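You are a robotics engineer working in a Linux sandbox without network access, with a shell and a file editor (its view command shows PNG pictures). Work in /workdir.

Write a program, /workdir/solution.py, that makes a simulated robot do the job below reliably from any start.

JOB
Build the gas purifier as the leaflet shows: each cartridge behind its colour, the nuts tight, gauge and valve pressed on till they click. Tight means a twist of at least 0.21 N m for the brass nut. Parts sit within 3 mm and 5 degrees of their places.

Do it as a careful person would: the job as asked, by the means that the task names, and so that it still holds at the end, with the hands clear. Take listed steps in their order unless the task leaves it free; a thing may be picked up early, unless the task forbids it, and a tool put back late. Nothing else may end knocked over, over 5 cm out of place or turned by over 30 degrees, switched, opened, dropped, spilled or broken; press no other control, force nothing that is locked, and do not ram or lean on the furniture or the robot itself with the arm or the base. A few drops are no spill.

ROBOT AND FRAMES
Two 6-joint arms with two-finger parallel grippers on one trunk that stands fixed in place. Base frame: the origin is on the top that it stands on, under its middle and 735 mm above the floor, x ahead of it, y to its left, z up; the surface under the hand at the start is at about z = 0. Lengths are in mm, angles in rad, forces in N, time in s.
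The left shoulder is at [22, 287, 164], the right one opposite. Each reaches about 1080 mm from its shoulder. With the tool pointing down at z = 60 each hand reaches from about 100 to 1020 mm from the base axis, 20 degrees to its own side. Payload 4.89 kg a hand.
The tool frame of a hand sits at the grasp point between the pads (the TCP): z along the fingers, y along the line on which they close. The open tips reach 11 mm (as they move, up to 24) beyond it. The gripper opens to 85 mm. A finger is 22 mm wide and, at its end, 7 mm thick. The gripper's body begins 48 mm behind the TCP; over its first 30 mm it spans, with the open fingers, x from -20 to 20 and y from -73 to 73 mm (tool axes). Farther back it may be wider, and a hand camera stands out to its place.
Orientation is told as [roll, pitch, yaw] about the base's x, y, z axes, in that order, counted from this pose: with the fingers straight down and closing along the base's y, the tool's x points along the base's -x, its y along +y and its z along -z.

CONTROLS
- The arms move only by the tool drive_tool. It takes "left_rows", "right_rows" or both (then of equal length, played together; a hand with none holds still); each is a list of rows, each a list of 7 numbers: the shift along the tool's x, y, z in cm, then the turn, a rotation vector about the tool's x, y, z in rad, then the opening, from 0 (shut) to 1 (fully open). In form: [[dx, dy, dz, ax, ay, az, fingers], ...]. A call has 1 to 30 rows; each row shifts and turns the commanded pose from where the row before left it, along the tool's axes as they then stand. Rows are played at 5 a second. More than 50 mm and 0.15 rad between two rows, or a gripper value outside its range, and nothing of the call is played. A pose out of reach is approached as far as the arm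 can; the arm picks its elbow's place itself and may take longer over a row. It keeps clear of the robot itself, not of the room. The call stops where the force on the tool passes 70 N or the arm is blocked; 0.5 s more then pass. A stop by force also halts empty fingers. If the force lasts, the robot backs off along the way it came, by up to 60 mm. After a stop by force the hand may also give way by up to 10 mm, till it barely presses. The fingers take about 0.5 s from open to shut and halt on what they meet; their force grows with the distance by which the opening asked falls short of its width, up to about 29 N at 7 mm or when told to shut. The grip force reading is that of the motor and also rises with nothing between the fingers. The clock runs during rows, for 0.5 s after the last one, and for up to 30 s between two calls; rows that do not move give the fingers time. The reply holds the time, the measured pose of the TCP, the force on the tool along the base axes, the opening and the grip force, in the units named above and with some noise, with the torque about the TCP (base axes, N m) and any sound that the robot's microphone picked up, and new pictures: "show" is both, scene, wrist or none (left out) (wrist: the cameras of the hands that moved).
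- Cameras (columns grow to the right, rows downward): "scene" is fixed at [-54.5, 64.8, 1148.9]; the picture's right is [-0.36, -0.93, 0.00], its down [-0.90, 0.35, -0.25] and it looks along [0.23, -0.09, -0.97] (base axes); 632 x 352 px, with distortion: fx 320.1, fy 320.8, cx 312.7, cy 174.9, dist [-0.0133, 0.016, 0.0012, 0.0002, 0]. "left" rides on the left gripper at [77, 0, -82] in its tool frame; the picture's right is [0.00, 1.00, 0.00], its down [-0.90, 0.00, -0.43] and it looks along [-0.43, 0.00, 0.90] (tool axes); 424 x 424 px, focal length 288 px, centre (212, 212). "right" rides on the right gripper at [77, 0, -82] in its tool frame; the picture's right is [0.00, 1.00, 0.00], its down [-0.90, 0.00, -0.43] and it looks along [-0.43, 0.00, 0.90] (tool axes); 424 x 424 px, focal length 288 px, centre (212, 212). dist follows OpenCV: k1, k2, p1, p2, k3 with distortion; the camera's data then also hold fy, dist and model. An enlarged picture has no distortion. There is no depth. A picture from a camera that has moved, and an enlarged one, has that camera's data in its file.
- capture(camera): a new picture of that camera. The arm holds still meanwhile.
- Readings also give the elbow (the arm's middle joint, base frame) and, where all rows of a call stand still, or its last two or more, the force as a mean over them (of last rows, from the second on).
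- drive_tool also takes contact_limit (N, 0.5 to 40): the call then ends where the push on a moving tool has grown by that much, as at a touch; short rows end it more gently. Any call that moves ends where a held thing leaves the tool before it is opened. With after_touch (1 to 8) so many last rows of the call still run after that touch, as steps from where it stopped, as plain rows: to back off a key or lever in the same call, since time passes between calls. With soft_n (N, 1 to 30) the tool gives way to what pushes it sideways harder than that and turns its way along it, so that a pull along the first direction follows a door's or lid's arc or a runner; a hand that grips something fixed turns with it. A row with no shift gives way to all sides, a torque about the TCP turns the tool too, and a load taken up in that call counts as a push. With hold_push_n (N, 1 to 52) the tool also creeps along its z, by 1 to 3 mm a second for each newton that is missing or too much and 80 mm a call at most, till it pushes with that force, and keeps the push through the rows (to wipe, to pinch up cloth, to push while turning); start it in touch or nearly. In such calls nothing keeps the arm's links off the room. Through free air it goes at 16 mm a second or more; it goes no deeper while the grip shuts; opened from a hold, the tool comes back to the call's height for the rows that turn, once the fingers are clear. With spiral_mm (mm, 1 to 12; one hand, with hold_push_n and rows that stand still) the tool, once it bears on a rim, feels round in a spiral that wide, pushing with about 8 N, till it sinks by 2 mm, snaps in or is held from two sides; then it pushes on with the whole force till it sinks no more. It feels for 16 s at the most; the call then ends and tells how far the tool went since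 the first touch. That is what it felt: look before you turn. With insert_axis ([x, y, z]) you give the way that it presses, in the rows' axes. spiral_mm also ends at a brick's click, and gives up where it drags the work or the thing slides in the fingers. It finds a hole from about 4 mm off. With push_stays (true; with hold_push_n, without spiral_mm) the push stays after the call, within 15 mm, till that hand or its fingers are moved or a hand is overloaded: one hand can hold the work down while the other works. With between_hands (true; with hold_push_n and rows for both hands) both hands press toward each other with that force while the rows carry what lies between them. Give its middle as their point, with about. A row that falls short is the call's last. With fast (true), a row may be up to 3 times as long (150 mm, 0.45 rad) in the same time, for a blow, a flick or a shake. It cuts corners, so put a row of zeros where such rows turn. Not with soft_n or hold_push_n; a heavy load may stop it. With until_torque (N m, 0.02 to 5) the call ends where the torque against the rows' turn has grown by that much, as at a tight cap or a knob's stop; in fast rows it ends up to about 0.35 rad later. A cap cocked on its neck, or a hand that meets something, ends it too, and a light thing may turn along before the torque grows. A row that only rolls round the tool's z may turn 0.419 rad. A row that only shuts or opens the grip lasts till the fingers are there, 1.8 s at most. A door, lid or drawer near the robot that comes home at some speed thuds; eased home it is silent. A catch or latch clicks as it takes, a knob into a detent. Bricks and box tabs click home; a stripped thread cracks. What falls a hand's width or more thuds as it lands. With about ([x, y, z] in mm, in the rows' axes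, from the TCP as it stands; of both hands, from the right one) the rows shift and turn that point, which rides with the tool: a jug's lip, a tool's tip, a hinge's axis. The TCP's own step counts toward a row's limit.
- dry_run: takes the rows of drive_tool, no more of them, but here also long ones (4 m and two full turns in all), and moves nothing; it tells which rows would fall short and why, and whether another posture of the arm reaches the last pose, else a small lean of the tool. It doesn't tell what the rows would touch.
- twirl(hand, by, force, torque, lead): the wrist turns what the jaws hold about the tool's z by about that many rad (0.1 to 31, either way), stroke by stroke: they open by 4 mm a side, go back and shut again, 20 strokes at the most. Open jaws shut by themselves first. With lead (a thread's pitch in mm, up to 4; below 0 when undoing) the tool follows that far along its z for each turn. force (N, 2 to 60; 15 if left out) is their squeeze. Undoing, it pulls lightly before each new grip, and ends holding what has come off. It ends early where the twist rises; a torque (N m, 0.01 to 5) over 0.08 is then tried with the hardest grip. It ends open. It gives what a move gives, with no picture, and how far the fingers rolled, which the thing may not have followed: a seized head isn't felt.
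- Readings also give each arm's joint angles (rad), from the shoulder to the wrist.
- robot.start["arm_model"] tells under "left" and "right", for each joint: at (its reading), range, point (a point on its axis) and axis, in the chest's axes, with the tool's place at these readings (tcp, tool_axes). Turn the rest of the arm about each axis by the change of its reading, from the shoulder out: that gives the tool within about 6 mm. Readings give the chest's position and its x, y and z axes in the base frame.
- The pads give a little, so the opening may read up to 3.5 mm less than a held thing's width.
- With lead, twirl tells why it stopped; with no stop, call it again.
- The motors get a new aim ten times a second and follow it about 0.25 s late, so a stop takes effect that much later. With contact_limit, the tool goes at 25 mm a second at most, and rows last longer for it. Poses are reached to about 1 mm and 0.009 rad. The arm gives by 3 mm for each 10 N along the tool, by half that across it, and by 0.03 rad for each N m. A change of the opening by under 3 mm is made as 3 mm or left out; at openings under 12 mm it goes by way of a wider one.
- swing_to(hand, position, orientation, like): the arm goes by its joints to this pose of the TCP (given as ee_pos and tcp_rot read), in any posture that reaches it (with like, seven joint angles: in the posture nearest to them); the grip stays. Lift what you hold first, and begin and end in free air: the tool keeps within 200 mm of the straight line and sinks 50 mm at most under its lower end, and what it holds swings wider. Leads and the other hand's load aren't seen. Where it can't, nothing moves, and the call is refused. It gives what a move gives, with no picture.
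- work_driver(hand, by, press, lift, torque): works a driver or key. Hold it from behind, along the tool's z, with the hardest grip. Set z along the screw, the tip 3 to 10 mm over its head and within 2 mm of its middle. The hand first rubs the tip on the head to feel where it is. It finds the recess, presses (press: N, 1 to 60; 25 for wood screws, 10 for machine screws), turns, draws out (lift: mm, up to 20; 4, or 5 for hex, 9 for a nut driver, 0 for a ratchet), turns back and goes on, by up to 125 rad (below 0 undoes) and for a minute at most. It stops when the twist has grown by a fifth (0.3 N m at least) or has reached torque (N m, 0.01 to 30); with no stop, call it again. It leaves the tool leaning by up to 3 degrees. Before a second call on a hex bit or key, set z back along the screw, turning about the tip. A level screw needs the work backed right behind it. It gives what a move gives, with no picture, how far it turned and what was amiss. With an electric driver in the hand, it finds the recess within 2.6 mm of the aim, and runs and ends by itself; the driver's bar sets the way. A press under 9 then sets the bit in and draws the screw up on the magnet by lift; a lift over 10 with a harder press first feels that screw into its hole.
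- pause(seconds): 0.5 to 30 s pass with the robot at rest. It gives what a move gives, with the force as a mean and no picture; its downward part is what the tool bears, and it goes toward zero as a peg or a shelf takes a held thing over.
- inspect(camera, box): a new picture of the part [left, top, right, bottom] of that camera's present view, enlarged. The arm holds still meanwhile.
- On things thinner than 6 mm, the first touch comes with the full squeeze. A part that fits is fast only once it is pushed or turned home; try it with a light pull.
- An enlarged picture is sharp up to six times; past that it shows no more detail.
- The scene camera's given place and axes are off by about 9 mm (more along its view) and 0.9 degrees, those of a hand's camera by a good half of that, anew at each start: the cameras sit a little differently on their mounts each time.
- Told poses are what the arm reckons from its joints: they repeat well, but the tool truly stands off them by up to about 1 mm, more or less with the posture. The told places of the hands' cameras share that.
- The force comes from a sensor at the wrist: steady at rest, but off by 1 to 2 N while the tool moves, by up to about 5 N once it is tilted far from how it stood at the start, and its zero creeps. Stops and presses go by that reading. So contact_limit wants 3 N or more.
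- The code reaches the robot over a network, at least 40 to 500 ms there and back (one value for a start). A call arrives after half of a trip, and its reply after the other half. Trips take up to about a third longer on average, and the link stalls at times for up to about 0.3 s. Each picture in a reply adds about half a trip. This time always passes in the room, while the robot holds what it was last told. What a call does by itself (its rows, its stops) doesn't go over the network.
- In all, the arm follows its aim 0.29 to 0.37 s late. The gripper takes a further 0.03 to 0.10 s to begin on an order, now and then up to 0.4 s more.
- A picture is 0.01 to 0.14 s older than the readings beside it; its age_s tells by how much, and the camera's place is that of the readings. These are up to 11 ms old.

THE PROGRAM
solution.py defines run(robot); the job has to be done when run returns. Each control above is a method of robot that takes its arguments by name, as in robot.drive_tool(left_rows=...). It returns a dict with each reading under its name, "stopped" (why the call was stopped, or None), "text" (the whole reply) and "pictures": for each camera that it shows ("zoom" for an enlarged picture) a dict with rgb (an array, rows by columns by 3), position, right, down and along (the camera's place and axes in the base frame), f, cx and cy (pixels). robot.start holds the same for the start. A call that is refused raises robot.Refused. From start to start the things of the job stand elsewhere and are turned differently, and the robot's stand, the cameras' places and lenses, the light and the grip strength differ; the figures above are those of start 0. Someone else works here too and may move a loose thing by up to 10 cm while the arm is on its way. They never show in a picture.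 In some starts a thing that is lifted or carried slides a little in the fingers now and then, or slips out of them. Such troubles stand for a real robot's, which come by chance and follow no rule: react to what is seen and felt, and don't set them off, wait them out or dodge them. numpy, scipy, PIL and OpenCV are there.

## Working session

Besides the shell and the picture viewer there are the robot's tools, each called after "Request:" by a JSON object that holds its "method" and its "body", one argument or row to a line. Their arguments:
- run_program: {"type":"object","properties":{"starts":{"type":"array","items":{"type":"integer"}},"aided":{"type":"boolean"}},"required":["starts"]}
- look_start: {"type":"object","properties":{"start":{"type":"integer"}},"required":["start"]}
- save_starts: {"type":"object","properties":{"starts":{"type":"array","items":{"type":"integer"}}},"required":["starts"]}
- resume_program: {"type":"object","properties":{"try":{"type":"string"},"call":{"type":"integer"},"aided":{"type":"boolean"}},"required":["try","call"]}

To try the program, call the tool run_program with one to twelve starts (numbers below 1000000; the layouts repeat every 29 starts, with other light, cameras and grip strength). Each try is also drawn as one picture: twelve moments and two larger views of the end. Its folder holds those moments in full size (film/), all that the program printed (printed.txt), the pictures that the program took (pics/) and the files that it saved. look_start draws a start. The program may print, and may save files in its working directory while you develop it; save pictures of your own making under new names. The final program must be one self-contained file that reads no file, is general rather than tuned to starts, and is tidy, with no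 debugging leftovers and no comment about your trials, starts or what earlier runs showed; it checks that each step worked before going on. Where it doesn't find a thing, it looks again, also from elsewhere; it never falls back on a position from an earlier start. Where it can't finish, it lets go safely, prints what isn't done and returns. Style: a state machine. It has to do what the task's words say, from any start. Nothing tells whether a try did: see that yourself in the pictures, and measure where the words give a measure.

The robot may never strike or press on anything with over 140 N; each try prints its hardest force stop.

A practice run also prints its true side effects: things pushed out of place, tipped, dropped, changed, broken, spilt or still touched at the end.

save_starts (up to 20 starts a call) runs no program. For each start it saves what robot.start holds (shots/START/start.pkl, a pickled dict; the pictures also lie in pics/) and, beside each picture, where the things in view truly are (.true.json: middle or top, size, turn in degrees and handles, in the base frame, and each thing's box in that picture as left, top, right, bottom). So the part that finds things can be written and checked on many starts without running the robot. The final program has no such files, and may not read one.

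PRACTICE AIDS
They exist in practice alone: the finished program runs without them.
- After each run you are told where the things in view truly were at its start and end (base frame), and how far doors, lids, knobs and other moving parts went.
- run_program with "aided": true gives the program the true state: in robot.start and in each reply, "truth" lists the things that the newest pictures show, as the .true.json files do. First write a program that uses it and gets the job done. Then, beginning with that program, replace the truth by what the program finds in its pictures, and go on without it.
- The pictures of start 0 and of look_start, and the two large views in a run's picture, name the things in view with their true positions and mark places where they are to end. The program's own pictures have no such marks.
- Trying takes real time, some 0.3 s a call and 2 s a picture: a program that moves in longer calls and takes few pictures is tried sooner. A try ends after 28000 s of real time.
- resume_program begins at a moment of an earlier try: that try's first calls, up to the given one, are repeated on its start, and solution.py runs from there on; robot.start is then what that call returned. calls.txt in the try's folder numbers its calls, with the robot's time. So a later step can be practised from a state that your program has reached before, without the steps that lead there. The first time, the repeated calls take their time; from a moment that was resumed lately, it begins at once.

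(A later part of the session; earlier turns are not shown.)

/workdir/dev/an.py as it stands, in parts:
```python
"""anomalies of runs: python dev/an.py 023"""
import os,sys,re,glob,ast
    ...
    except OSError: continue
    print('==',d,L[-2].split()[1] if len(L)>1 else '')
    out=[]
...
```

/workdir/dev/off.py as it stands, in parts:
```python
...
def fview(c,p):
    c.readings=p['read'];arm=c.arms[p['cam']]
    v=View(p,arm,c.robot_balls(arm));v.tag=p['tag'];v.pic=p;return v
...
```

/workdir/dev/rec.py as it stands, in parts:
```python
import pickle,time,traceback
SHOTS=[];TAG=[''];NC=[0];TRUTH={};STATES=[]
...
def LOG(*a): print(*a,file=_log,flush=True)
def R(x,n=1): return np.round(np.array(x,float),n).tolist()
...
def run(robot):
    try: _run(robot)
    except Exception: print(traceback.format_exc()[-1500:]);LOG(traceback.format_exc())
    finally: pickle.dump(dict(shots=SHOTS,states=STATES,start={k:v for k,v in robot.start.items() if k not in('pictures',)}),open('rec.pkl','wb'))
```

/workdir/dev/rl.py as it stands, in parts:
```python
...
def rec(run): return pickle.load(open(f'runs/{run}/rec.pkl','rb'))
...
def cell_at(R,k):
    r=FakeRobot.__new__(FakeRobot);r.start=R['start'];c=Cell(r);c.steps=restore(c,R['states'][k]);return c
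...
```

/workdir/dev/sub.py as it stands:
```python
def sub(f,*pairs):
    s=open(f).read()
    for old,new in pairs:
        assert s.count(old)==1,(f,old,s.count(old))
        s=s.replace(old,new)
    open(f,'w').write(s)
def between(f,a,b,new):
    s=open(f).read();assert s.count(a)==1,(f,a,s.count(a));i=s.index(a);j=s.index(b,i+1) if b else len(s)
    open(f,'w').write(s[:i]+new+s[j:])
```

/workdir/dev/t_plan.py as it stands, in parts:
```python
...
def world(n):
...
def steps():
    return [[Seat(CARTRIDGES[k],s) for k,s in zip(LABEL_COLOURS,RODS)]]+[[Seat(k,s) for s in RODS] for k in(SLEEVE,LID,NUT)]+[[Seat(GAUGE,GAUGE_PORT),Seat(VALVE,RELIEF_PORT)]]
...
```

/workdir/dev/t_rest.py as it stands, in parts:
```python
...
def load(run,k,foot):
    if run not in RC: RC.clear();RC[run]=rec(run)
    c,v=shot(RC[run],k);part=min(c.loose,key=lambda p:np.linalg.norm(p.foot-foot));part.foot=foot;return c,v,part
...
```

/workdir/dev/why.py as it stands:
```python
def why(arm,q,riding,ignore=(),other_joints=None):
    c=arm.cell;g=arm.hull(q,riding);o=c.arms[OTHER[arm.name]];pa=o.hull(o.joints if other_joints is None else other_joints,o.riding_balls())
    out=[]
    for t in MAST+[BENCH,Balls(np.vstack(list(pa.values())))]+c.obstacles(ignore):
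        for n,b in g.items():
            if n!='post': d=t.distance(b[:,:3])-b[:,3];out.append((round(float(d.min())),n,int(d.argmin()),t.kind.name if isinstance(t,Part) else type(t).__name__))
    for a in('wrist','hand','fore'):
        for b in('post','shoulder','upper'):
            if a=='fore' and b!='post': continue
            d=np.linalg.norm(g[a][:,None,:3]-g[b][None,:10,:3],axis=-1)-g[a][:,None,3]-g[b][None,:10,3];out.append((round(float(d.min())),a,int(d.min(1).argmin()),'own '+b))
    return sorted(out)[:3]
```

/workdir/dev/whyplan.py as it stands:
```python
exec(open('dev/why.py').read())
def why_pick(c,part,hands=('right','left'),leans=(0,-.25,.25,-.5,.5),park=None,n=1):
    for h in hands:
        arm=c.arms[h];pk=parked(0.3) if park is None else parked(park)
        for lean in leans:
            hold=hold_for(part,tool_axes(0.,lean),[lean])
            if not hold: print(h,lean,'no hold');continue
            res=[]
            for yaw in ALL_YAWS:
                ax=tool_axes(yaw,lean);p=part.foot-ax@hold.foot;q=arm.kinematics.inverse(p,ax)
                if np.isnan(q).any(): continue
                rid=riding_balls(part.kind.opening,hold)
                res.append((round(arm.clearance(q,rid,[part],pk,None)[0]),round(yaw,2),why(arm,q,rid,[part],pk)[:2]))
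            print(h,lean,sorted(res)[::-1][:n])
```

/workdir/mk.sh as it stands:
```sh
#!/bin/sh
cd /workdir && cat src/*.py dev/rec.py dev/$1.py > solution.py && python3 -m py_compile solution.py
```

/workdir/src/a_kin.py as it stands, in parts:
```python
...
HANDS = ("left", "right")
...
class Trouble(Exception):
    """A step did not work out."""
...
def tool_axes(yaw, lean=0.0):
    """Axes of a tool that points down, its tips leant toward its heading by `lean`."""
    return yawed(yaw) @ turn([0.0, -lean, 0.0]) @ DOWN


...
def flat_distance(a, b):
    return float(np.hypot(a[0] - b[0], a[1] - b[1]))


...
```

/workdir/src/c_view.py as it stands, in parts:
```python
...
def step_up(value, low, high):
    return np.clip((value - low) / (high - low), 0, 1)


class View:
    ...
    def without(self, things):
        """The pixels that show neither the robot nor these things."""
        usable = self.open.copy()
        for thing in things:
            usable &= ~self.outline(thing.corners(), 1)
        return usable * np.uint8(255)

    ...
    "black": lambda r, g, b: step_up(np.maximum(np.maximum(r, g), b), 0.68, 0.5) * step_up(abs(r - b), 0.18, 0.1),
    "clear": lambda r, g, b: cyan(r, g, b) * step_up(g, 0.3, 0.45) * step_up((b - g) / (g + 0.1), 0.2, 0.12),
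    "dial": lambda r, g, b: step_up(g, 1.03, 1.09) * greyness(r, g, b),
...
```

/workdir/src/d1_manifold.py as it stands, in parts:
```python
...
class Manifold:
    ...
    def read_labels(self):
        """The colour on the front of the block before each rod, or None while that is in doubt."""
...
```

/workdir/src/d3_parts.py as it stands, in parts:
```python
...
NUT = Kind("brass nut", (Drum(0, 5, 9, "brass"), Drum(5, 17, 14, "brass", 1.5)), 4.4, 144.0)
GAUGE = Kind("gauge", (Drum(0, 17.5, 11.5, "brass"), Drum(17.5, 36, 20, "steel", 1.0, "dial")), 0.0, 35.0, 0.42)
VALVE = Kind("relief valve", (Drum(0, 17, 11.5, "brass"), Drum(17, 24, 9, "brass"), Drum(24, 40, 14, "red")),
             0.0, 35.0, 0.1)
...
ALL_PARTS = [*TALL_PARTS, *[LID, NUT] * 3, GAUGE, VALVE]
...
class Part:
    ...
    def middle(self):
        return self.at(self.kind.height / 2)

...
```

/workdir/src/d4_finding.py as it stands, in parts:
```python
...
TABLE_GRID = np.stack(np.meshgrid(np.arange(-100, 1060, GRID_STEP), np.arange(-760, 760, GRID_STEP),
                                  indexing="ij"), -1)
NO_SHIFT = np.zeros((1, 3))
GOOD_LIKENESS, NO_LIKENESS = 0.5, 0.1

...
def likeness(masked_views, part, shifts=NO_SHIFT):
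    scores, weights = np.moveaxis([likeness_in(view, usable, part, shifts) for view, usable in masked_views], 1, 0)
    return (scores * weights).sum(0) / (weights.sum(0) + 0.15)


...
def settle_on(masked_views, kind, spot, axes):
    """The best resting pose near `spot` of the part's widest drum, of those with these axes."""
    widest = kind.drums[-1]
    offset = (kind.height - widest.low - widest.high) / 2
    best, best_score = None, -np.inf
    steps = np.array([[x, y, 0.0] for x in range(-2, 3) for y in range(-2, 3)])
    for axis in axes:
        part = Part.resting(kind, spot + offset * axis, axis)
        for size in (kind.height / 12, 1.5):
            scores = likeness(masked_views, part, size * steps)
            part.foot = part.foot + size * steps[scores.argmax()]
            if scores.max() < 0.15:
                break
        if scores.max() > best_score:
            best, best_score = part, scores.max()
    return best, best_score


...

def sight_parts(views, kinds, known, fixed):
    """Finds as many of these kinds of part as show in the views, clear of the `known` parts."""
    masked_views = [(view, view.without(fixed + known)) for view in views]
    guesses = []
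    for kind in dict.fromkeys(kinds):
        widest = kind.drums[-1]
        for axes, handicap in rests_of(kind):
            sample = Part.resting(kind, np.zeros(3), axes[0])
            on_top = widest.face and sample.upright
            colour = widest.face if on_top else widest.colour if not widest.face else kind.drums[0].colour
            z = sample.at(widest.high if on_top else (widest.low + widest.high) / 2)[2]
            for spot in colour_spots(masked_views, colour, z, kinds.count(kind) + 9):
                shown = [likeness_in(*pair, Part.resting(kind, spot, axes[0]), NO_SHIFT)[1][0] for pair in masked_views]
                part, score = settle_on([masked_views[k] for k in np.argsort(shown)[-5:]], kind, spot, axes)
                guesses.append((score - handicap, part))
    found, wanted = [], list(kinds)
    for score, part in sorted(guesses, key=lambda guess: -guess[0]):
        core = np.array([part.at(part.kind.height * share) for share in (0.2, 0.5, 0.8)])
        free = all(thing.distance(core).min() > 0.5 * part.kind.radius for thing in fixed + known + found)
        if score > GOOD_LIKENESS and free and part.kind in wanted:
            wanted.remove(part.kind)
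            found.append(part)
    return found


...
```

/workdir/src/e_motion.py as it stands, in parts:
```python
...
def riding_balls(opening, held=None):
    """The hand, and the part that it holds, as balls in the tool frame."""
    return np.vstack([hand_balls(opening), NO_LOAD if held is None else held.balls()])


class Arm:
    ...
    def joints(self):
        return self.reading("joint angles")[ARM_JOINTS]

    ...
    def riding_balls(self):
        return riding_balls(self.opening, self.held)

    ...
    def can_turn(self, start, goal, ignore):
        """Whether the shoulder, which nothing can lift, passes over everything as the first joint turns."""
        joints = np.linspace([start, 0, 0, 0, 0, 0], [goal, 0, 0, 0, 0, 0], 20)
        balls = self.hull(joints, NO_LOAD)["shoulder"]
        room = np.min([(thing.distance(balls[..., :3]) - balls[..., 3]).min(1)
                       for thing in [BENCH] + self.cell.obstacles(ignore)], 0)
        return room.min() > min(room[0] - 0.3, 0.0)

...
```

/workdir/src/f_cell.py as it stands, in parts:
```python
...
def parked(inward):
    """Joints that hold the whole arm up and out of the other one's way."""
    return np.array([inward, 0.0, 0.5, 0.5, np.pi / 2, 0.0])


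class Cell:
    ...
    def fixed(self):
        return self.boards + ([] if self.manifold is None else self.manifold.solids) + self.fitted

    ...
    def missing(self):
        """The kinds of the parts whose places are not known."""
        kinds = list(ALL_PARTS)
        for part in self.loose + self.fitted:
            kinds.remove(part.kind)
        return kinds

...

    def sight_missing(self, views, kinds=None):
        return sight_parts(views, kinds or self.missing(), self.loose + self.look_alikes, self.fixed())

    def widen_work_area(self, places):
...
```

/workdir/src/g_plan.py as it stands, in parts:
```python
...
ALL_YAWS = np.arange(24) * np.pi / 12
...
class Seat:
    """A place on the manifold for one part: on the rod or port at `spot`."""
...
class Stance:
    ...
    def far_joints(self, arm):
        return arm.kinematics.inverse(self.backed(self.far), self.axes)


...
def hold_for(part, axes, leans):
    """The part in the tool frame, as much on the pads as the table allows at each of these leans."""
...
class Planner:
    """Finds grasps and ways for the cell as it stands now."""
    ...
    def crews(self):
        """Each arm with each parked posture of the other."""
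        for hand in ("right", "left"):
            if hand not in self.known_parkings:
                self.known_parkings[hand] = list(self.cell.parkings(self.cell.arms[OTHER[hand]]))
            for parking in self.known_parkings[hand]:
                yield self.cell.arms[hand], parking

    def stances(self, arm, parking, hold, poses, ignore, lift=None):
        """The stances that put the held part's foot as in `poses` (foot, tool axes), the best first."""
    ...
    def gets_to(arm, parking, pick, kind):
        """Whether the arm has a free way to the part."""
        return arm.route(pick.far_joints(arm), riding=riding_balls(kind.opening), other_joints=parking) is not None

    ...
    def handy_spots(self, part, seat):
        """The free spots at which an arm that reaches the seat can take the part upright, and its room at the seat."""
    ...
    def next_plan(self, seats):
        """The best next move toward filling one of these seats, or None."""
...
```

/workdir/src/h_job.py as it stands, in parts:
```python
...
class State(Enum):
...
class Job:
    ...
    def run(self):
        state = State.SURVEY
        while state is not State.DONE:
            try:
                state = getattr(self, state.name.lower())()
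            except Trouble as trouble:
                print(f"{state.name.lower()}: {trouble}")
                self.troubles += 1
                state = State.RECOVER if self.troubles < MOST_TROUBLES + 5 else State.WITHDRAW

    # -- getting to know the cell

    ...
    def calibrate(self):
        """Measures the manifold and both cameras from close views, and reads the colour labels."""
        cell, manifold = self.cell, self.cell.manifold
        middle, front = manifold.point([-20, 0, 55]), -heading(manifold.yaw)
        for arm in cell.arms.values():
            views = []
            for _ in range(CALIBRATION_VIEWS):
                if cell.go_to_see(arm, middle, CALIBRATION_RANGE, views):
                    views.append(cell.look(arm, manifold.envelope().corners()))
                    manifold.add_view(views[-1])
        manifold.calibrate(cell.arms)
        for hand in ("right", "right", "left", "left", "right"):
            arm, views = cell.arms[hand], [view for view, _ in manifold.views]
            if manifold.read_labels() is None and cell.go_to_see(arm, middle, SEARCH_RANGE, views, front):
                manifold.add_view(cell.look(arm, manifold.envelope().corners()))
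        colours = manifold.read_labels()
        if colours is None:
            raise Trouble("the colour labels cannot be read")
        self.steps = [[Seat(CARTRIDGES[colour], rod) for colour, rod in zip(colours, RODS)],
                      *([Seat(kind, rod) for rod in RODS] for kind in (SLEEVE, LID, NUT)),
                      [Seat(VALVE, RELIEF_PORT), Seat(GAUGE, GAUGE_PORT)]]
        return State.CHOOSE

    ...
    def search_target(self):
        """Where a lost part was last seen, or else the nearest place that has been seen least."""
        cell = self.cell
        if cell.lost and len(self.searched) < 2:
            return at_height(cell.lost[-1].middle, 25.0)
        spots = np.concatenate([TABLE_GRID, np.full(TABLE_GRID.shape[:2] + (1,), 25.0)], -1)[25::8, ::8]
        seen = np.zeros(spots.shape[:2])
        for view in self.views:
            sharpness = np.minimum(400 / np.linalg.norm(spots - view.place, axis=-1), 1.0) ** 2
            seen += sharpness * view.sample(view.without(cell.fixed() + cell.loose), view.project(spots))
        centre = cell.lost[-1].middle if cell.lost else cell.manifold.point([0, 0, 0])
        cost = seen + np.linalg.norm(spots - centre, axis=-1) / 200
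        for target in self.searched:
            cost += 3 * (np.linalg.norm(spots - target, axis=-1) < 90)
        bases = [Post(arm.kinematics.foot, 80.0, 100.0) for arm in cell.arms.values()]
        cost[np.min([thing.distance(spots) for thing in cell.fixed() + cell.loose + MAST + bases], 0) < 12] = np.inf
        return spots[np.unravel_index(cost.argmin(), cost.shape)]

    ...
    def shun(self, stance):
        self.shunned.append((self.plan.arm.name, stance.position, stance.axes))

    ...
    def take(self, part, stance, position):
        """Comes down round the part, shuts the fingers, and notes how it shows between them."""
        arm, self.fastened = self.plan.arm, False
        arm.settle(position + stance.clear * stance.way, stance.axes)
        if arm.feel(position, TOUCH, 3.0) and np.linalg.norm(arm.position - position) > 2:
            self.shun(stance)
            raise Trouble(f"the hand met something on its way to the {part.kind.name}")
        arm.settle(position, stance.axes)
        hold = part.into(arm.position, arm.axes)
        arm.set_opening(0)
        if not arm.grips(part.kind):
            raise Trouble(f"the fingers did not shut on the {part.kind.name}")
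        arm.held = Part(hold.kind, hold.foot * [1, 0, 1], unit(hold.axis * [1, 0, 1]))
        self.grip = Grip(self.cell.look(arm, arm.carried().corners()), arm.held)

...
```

```bash
cd /workdir && cat > /tmp/ed.py <<'E'
import sys;sys.path.insert(0,'dev')
from sub import *
sub('src/c_view.py',('step_up((b - g) / (g + 0.1), 0.2, 0.12)','step_up(abs(b - g) / (g + 0.1), 0.2, 0.12)'))
sub('src/d4_finding.py',('for size in (kind.height / 12, 1.5):','for size in (kind.height / 12, kind.height / 24, 1.5):'),
('GOOD_LIKENESS, NO_LIKENESS = 0.5, 0.1','GOOD_LIKENESS, FAINT_LIKENESS, NO_LIKENESS = 0.5, 0.27, 0.1'),
('def sight_parts(views, kinds, known, fixed):','def sight_parts(views, kinds, known, fixed, least=GOOD_LIKENESS):'),
('if score > GOOD_LIKENESS and free','if score > least and free'))
sub('src/f_cell.py',('''    def sight_missing(self, views, kinds=None):
        return sight_parts(views, kinds or self.missing(), self.loose + self.look_alikes, self.fixed())
''','''    def sight_missing(self, views, kinds=None, least=GOOD_LIKENESS):
        return sight_parts(views, kinds or self.missing(), self.loose + self.look_alikes, self.fixed(), least)
'''))
sub('src/h_job.py',('''        """Where a lost part was last seen, or else the nearest place that has been seen least."""''',
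'''        """Where a lost part was last seen, a faint likeness of one, or the nearest place that has been seen least."""'''),
('''        spots = np.concatenate([TABLE_GRID, np.full(TABLE_GRID.shape[:2] + (1,), 25.0)], -1)[25::8, ::8]
''','''        if self.views and len(self.searched) % 3 < 2:
            for hunch in cell.sight_missing(self.views, 3 * cell.missing(), FAINT_LIKENESS):
                if all(flat_distance(hunch.middle, target) > 40 for target in self.searched):
                    return hunch.middle
        spots = np.concatenate([TABLE_GRID, np.full(TABLE_GRID.shape[:2] + (1,), 25.0)], -1)[25::8, ::8]
'''))
E
python3 /tmp/ed.py; cat > dev/t_srv.py <<'E'
"""survey replay: python dev/t_srv.py 024"""
exec(open('dev/rl.py').read())
for d in sorted(glob.glob(f'runs/{sys.argv[1]}*/rec.pkl')):
    run=d.split('/')[1];R=rec(run)
    if not R['states']: continue
    c=cell_at(R,0);vs=[];T={}
    for k,p in enumerate(R['shots'][:30]):
        for t in p['truth'] or []:
            if 'centre' in t and p['tag'] in('survey','search'): T[t['name'],tuple(np.round(np.array(t['centre'])/8))]=t
        if p['tag']=='survey':
            p=dict(p);p['rgb']=cv2.imdecode(p['rgb'],1);vs.append(fview(c,p))
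    t0=time.time();found=sight_parts(vs,ALL_PARTS,[],c.fixed());t1=time.time()-t0;c.loose=found;out=[]
    for p in found:
        mv=[(v,v.without(c.fixed())) for v in vs]
        e=min([np.linalg.norm(np.array(t['centre'])-p.middle) for t in T.values() if p.kind.name.split()[-1] in t['name']],default=-1)
        s=likeness(mv,p)[0]
        if e>6 or e<0 or s<.62: out.append(f"{p.kind.name}{p.middle.round().tolist()} e{e:.0f} s{s:.2f}")
    print(run,f'{t1:.0f}s',out,[k.name for k in c.missing()],c.missing() and [(p.kind.name,p.middle.round().tolist()) for p in c.sight_missing(vs,3*c.missing(),FAINT_LIKENESS)],flush=True)
E
python3 dev/t_srv.py 02[34]
```

```text
023_start27 15s [] [] []
023_start8 12s [] [] []
024_start19 15s [] [] []
024_start2 17s [] [] []
024_start20 16s [] [] []
024_start21 13s [] [] []
024_start22 12s [] [] []
024_start23 11s ['relief valve[694.0, 450.0, 14.0] e1 s0.60'] [] []
024_start7 14s [] [] []
024_start9 11s [] [] []
```

```bash
cd /workdir && cat > /tmp/ed.py <<'E'
import sys;sys.path.insert(0,'dev')
from sub import *
sub('src/h_job.py',
('''                self.troubles += 1
                state = State.RECOVER''','''                self.troubles += 1
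                if self.plan and state is not State.CARRY:
                    self.shun(self.plan.pick if state in (State.APPROACH, State.GRASP) else self.plan.place)
                state = State.RECOVER'''),
('''            self.shun(stance)
            raise Trouble(f"the hand met''','''            raise Trouble(f"the hand met'''),
('''        self.steps = [[Seat(''','''        manifold.views.clear()
        self.steps = [[Seat('''))
sub('dev/rec.py',("""x=f"views {[sum(v.arm.name==h for v,_ in c.manifold.views) for h in HANDS]} {[R(v,3) for v in c.manifold.by_hand.values()]} {c.manifold.read_labels()}\"""","""x=f"{[R(v,3) for v in c.manifold.by_hand.values()]} {[s.kind.name for s in j.steps[0]]}\""""),
("    finally: pickle","    finally: LOG('rss',resource.getrusage(0).ru_maxrss//1024,'cpu',int(time.process_time()));pickle"),("import pickle,time,traceback","import pickle,time,traceback,resource"))
sub('dev/an.py',("print('==',d,L[-2].split()[1] if len(L)>1 else '')","print('==',d,L[-3].split()[1] if len(L)>2 else '',L[-2] if len(L)>2 else '');L=L[:-2]"))
E
python3 /tmp/ed.py; (timeout 560 python3 dev/t_plan.py 0 2 4 6 7 8 10 12 13 14 26 28 > /tmp/p1.txt & timeout 560 python3 dev/t_plan.py 15 19 20 21 22 24 25 27 23 > /tmp/p2.txt; wait); cat /tmp/p1.txt /tmp/p2.txt | sed 's/bras[^;]*r[1-4][0-9]\/[1-4][0-9];//g'
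```

```text
0 18s lid(49,-283)R -0.50 r32/28; lid(277,-545)R -0.25 r40/28;    reli(296,-439)R 0.40>0.40(360,-440) r40/40; reli(360,-440)R 0.55>-0.92(360,-440) r40/40
2 8s lid(118,-39)R 0.25 r21/34;  bras(266,-328)R -0.25>-0.25(320,-320) r40/40
4 15s    reli(256,-325)R -0.25>-0.25(340,-360) r27/40
6 9s slee(237,516)R -0.50 r26/19; lid(233,-446)R -0.50 r31/40; lid(63,-252)R -0.50 r40/35; bras(170,-216)R -0.25>-0.25(100,-120) r40/33
7 10s lid(304,-352)R -0.25 r27/28; lid(314,-439)R -0.25 r40/28;    reli(472,-359)R 0.55>-0.92(440,-400) r40/27
8 8s lid(169,-552)R -0.50 r33/28;  bras(252,-345)R -0.25>-0.25(320,-340) r40/34
10 13s carb(111,17)R -0.25 r11/34; lid(45,-246)R -0.50 r35/28;   bras(142,-230)R -0.25>-0.25(100,-120) r40/33
12 13s lid(287,-502)R -0.25 r40/28;   bras(218,-255)R -0.25>-0.25(100,-120) r40/33
13 12s lid(203,-299)R -0.25 r39/27;  reli(286,-377)R -0.25>-0.25(360,-360) r40/40
14 23s lid(236,-312)R -0.25 r29/27; lid(251,-525)R -0.25 r40/28;    reli(376,-405)R 0.55>-0.92(380,-400) r40/19
26 10s slee(413,398)R -0.25 r40/40; lid(154,-186)R -0.25 r40/40;   reli(333,-371)R -0.92>0.55(360,-380) r23/40
28 10s lid(191,-377)R -0.50 r24/35;  bras(234,-317)R -0.25>-0.25(120,-140) r31/40
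15 9s lid(241,-524)R -0.25 r32/28;  bras(136,-324)R 0.50>0.50(100,-120) r15/22
19 11s lid(216,-448)R -0.50 r38/35; lid(272,-277)R -0.25 r40/28;  bras(172,-211)R -0.25>-0.25(140,-160) r40/40
20 10s oxyg(365,465)R -0.25 r40/34; lid(110,-228)R -0.25 r28/28; lid(110,-22)R 0.25 r12/34;   reli(445,-171)R 0.55>-0.92(420,-220) r10/20
21 16s oxyg(296,597)R -0.75>-0.75(340,560) r16/15 7s; oxyg(340,560)R -0.50 r16/21; slee(374,449)R -0.25 r40/33; lid(147,-256)R -0.25 r22/28
22 16s lid(70,-195)R -0.25 r40/27;  reli(435,-395)R 0.00>0.00(440,-420) r40/40 9s; reli(440,-420)R 0.40>-1.07(340,-360) r12/25
24 18s lid(355,-458)R -0.25 r27/28;   NONE[('bras', [165.0, -522.0])]; reli(363,-528)R -0.50>-0.50(360,-360) r33/40
25 13s lid(46,-252)R -0.50 r32/35;   bras(173,-236)R -0.25>-0.25(100,-120) r37/33
27 13s slee(211,402)R -0.25 r20/33; lid(226,-260)R -0.25 r17/28;   reli(413,-389)R 0.40>-1.07(420,-380) r22/40
23 39s lid(578,412)R -0.50 r15/40; NONE[('lid', [582.0, 581.0]), ('lid', [908.0, 406.0])];  NONE[('bras', [847.0, 314.0])]; gaug(625,355)R -0.25>-0.25(700,140) r33/40; NONE[('reli', [695.0, 450.0])]
```

```bash
cd /workdir && python3 - <<'E'
import cv2,numpy as np,pickle
ims=[cv2.imread(f'shots/{n}/pics/000_scene.png') for n in (23,52,81)]
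f=cv2.imread('runs/024_start23/film.png');print(f.shape)
cv2.imwrite('v/a.png',np.vstack([cv2.resize(ims[0],None,fx=2,fy=2,interpolation=cv2.INTER_CUBIC),np.hstack(ims[1:])]))
for n in(23,52,81):
    s=pickle.load(open(f'shots/{n}/start.pkl','rb'));print(s['left_joint angles'],s['left_ee_pos'],s['arm_model']['left']['point'][0],s['chest position'])
print(s['arm_model']['left']['range'])
E
ls runs/024_start23/film; head -1 runs/024_start23/log.txt | cut -c1-140
```

```text
(1000, 1280, 3)
[-0.049, -0.445, 0.0, 1.812, 1.367, 1.569, -0.049] [367.3, 300.7, 384.9] [60.0, 420.0, 0.0] [-0.1, 0.1, 164.0]
[-0.024, -0.185, 0.0, 1.714, 1.529, 1.571, -0.024] [476.6, 296.0, 356.1] [60.0, 420.0, 0.0] [0.0, 0.1, 164.0]
[-0.126, -0.274, 0.0, 1.824, 1.55, 1.571, -0.126] [450.9, 333.9, 339.4] [60.0, 420.0, 0.0] [0.0, 0.1, 163.8]
[[-2.96706, 2.96706], [-1.65806, 1.95477], [0.0, 0.0], [0.03491, 2.86234], [-1.15192, 4.76475], [-2.96706, 2.96706], [-3.05433, 3.05433]]
00_0s.png
01_24s.png
02_69s.png
03_105s.png
04_133s.png
05_159s.png
06_179s.png
07_217s.png
08_255s.png
09_310s.png
10_375s.png
11_442s.png
0 t0 s0 survey>CHOOSE cpu40 views 13 man [470.39, 193.25, 2.36] boards [([343.0, 263.0], 2.49)] sleeve[533.3, 13.3, 0.0] lid[576.5, 411.0, 0
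```

View /workdir/v/a.png

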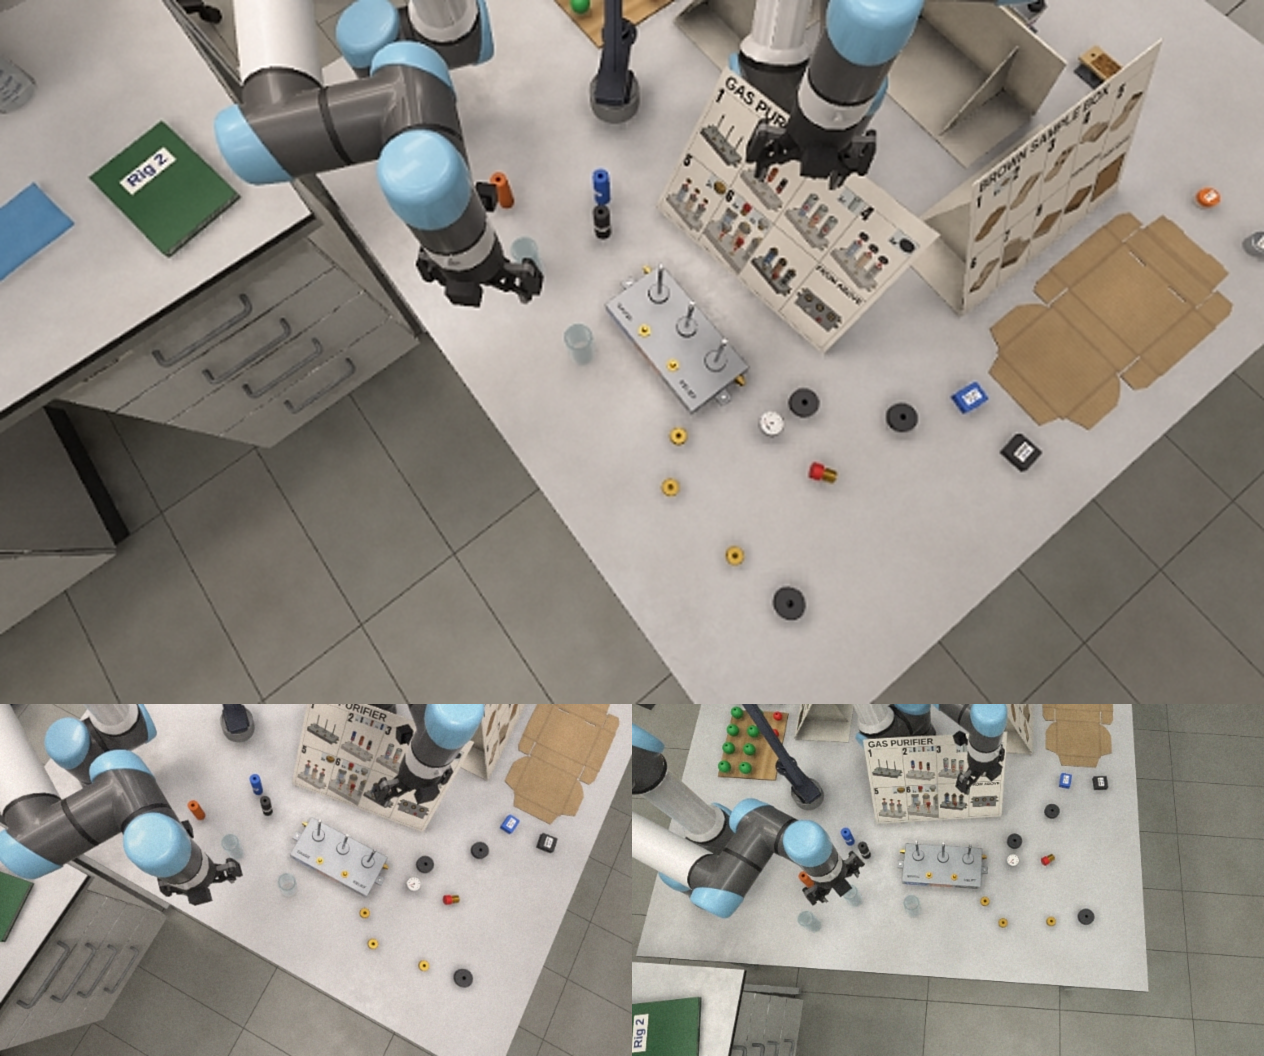

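```bash
cd /workdir && cat > /tmp/pr.py <<'E'
exec(open('dev/t_plan.py').read().split("if __name__")[0]);exec(open('dev/whyplan.py').read())
c=world(24);c.loose=[p for p in c.loose if p.kind in(GAUGE,VALVE) or p.kind is NUT and p.foot[1]<-500]
p=[p for p in c.loose if p.kind is NUT][0]
why_pick(c,p,('right',),leans=(0,-.25,.25,-.5,.5,-.75,-1.,.75))
for pk in(0,1.1,-1.6): why_pick(c,p,('left',),leans=(0,-.5,.5),park=pk)
pl=Planner(c,[]);print(pl.handy_spots(p,steps()[3][0]),[(a.name,k[0]) for a,k in pl.crews()])
E
python3 /tmp/pr.py | sed 's/np.float64//g' | cut -c1-400
```

```text
right 0 []
right -0.25 []
right 0.25 []
right -0.5 [(31, (5.76), [(6, 'hand', 2, 'own shoulder'), (8, 'shoulder', 4, 'Post')])]
right 0.5 [(40, (2.62), [(8, 'shoulder', 4, 'Post'), (22, 'wrist', 5, 'own upper')])]
right -0.75 [(18, (5.5), [(10, 'shoulder', 4, 'Post'), (18, 'wrist', 9, 'Surroundings')])]
right -1.0 [(27, (0.52), [(19, 'shoulder', 4, 'Post'), (32, 'hand', 26, 'own post')])]
right 0.75 [(16, (2.36), [(10, 'shoulder', 4, 'Post'), (18, 'wrist', 9, 'Surroundings')])]
left 0 []
left -0.5 [(-373, (0.52), [(-75, 'shoulder', 4, 'Box'), (-51, 'upper', 0, 'Box')])]
left 0.5 [(-373, (3.67), [(-75, 'shoulder', 4, 'Box'), (-51, 'upper', 0, 'Box')])]
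left 0 []
left -0.5 [(-373, (0.52), [(-75, 'shoulder', 4, 'Box'), (-51, 'upper', 0, 'Box')])]
left 0.5 [(-373, (3.67), [(-75, 'shoulder', 4, 'Box'), (-51, 'upper', 0, 'Box')])]
left 0 []
left -0.5 [(-373, (0.52), [(-75, 'shoulder', 4, 'Box'), (-71, 'wrist', 12, 'Balls')])]
left 0.5 [(-373, (3.67), [(-75, 'shoulder', 4, 'Box'), (-71, 'wrist', 12, 'Balls')])]
([array([ 340., -420.,   15.]), array([ 360., -340.,   15.]), array([ 360., -280.,   15.]), array([ 400., -460.,   15.]), array([ 360., -220.,   15.]), array([  60., -140.,   15.]), array([ 360., -160.,   15.]), array([160.,  60.,  15.]), array([220.,  60.,  15.]), array([ 360., -100.,   15.]), array([280.,  60.,  15.]), array([120., 100.,  15.]), array([340.,   0.,  15.]), array([180., 120.,  15.
```

```bash
cd /workdir && cat > /tmp/pr.py <<'E'
exec(open('dev/t_plan.py').read().split("if __name__")[0]);exec(open('dev/whyplan.py').read())
c=world(24);c.loose=[p for p in c.loose if p.kind in(GAUGE,VALVE) or p.kind is NUT and p.foot[1]<-500]
p=[p for p in c.loose if p.kind is NUT][0];pl=Planner(c,[]);arm=c.arms['right'];pk=parked(.55)
for lean in(-.5,.5,-.75,-1.,.75):
    hold=hold_for(p,tool_axes(0,lean),[lean]);S=pl.stances(arm,pk,hold,[(p.foot,tool_axes(y,lean)) for y in ALL_YAWS],[p])
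    print(lean,[(round(s.room),s.way.round(1).tolist(),s.far_joints(arm).round(2).tolist(),pl.gets_to(arm,pk,s,NUT)) for s in S[:3]])
    if S: print(why(arm,S[0].far_joints(arm),riding_balls(50),[p],pk),arm.can_turn(arm.joints[0],S[0].far_joints(arm)[0],()))
print(pl.next_plan(steps()[3][:1]) is None)
E
python3 /tmp/pr.py | sed 's/np.float64//g' | cut -c1-400
```

```text
-0.5 [(24, [0.0, 0.0, 1.0], [-1.19, -0.55, 2.55, 1.6, 1.87, -0.61], False)]
[(8, 'shoulder', 4, 'Post'), (23, 'upper', 1, 'Post'), (26, 'hand', 2, 'own shoulder')] False
0.5 [(40, [0.3, -0.3, 0.9], [-1.23, -0.36, 2.47, 1.65, 1.78, 2.74], False), (25, [0.0, 0.0, 1.0], [-1.31, -0.54, 2.54, 1.56, 1.81, 2.68], False), (27, [0.2, -0.4, 0.9], [-1.37, -0.37, 2.47, 1.62, 1.72, 2.85], False)]
[(13, 'shoulder', 4, 'Post'), (30, 'upper', 0, 'Post'), (50, 'wrist', 10, 'Surroundings')] False
-0.75 [(18, [0.0, 0.0, 1.0], [-1.21, -0.25, 2.43, 1.48, 1.86, -0.32], False)]
[(10, 'shoulder', 4, 'Post'), (27, 'wrist', 9, 'Surroundings'), (28, 'upper', 0, 'Post')] False
-1.0 [(27, [0.7, 0.4, 0.5], [-0.26, 0.07, 2.42, 1.66, 2.21, -0.49], True), (27, [0.0, 0.0, 1.0], [-0.45, -0.22, 2.57, 1.63, 2.34, -0.67], True), (14, [0.8, 0.2, 0.5], [-0.42, 0.13, 2.34, 1.59, 2.13, -0.42], True)]
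[(47, 'shoulder', 4, 'Post'), (52, 'shoulder', 4, 'Post'), (57, 'upper', 0, 'Post')] True
0.75 [(16, [0.0, 0.0, 1.0], [-1.21, -0.25, 2.43, 1.48, 1.86, 2.82], False)]
[(10, 'shoulder', 4, 'Post'), (27, 'wrist', 9, 'Surroundings'), (28, 'upper', 0, 'Post')] False
False
```

```bash
cd /workdir && ./mk.sh full
```

```text
(no output)
```

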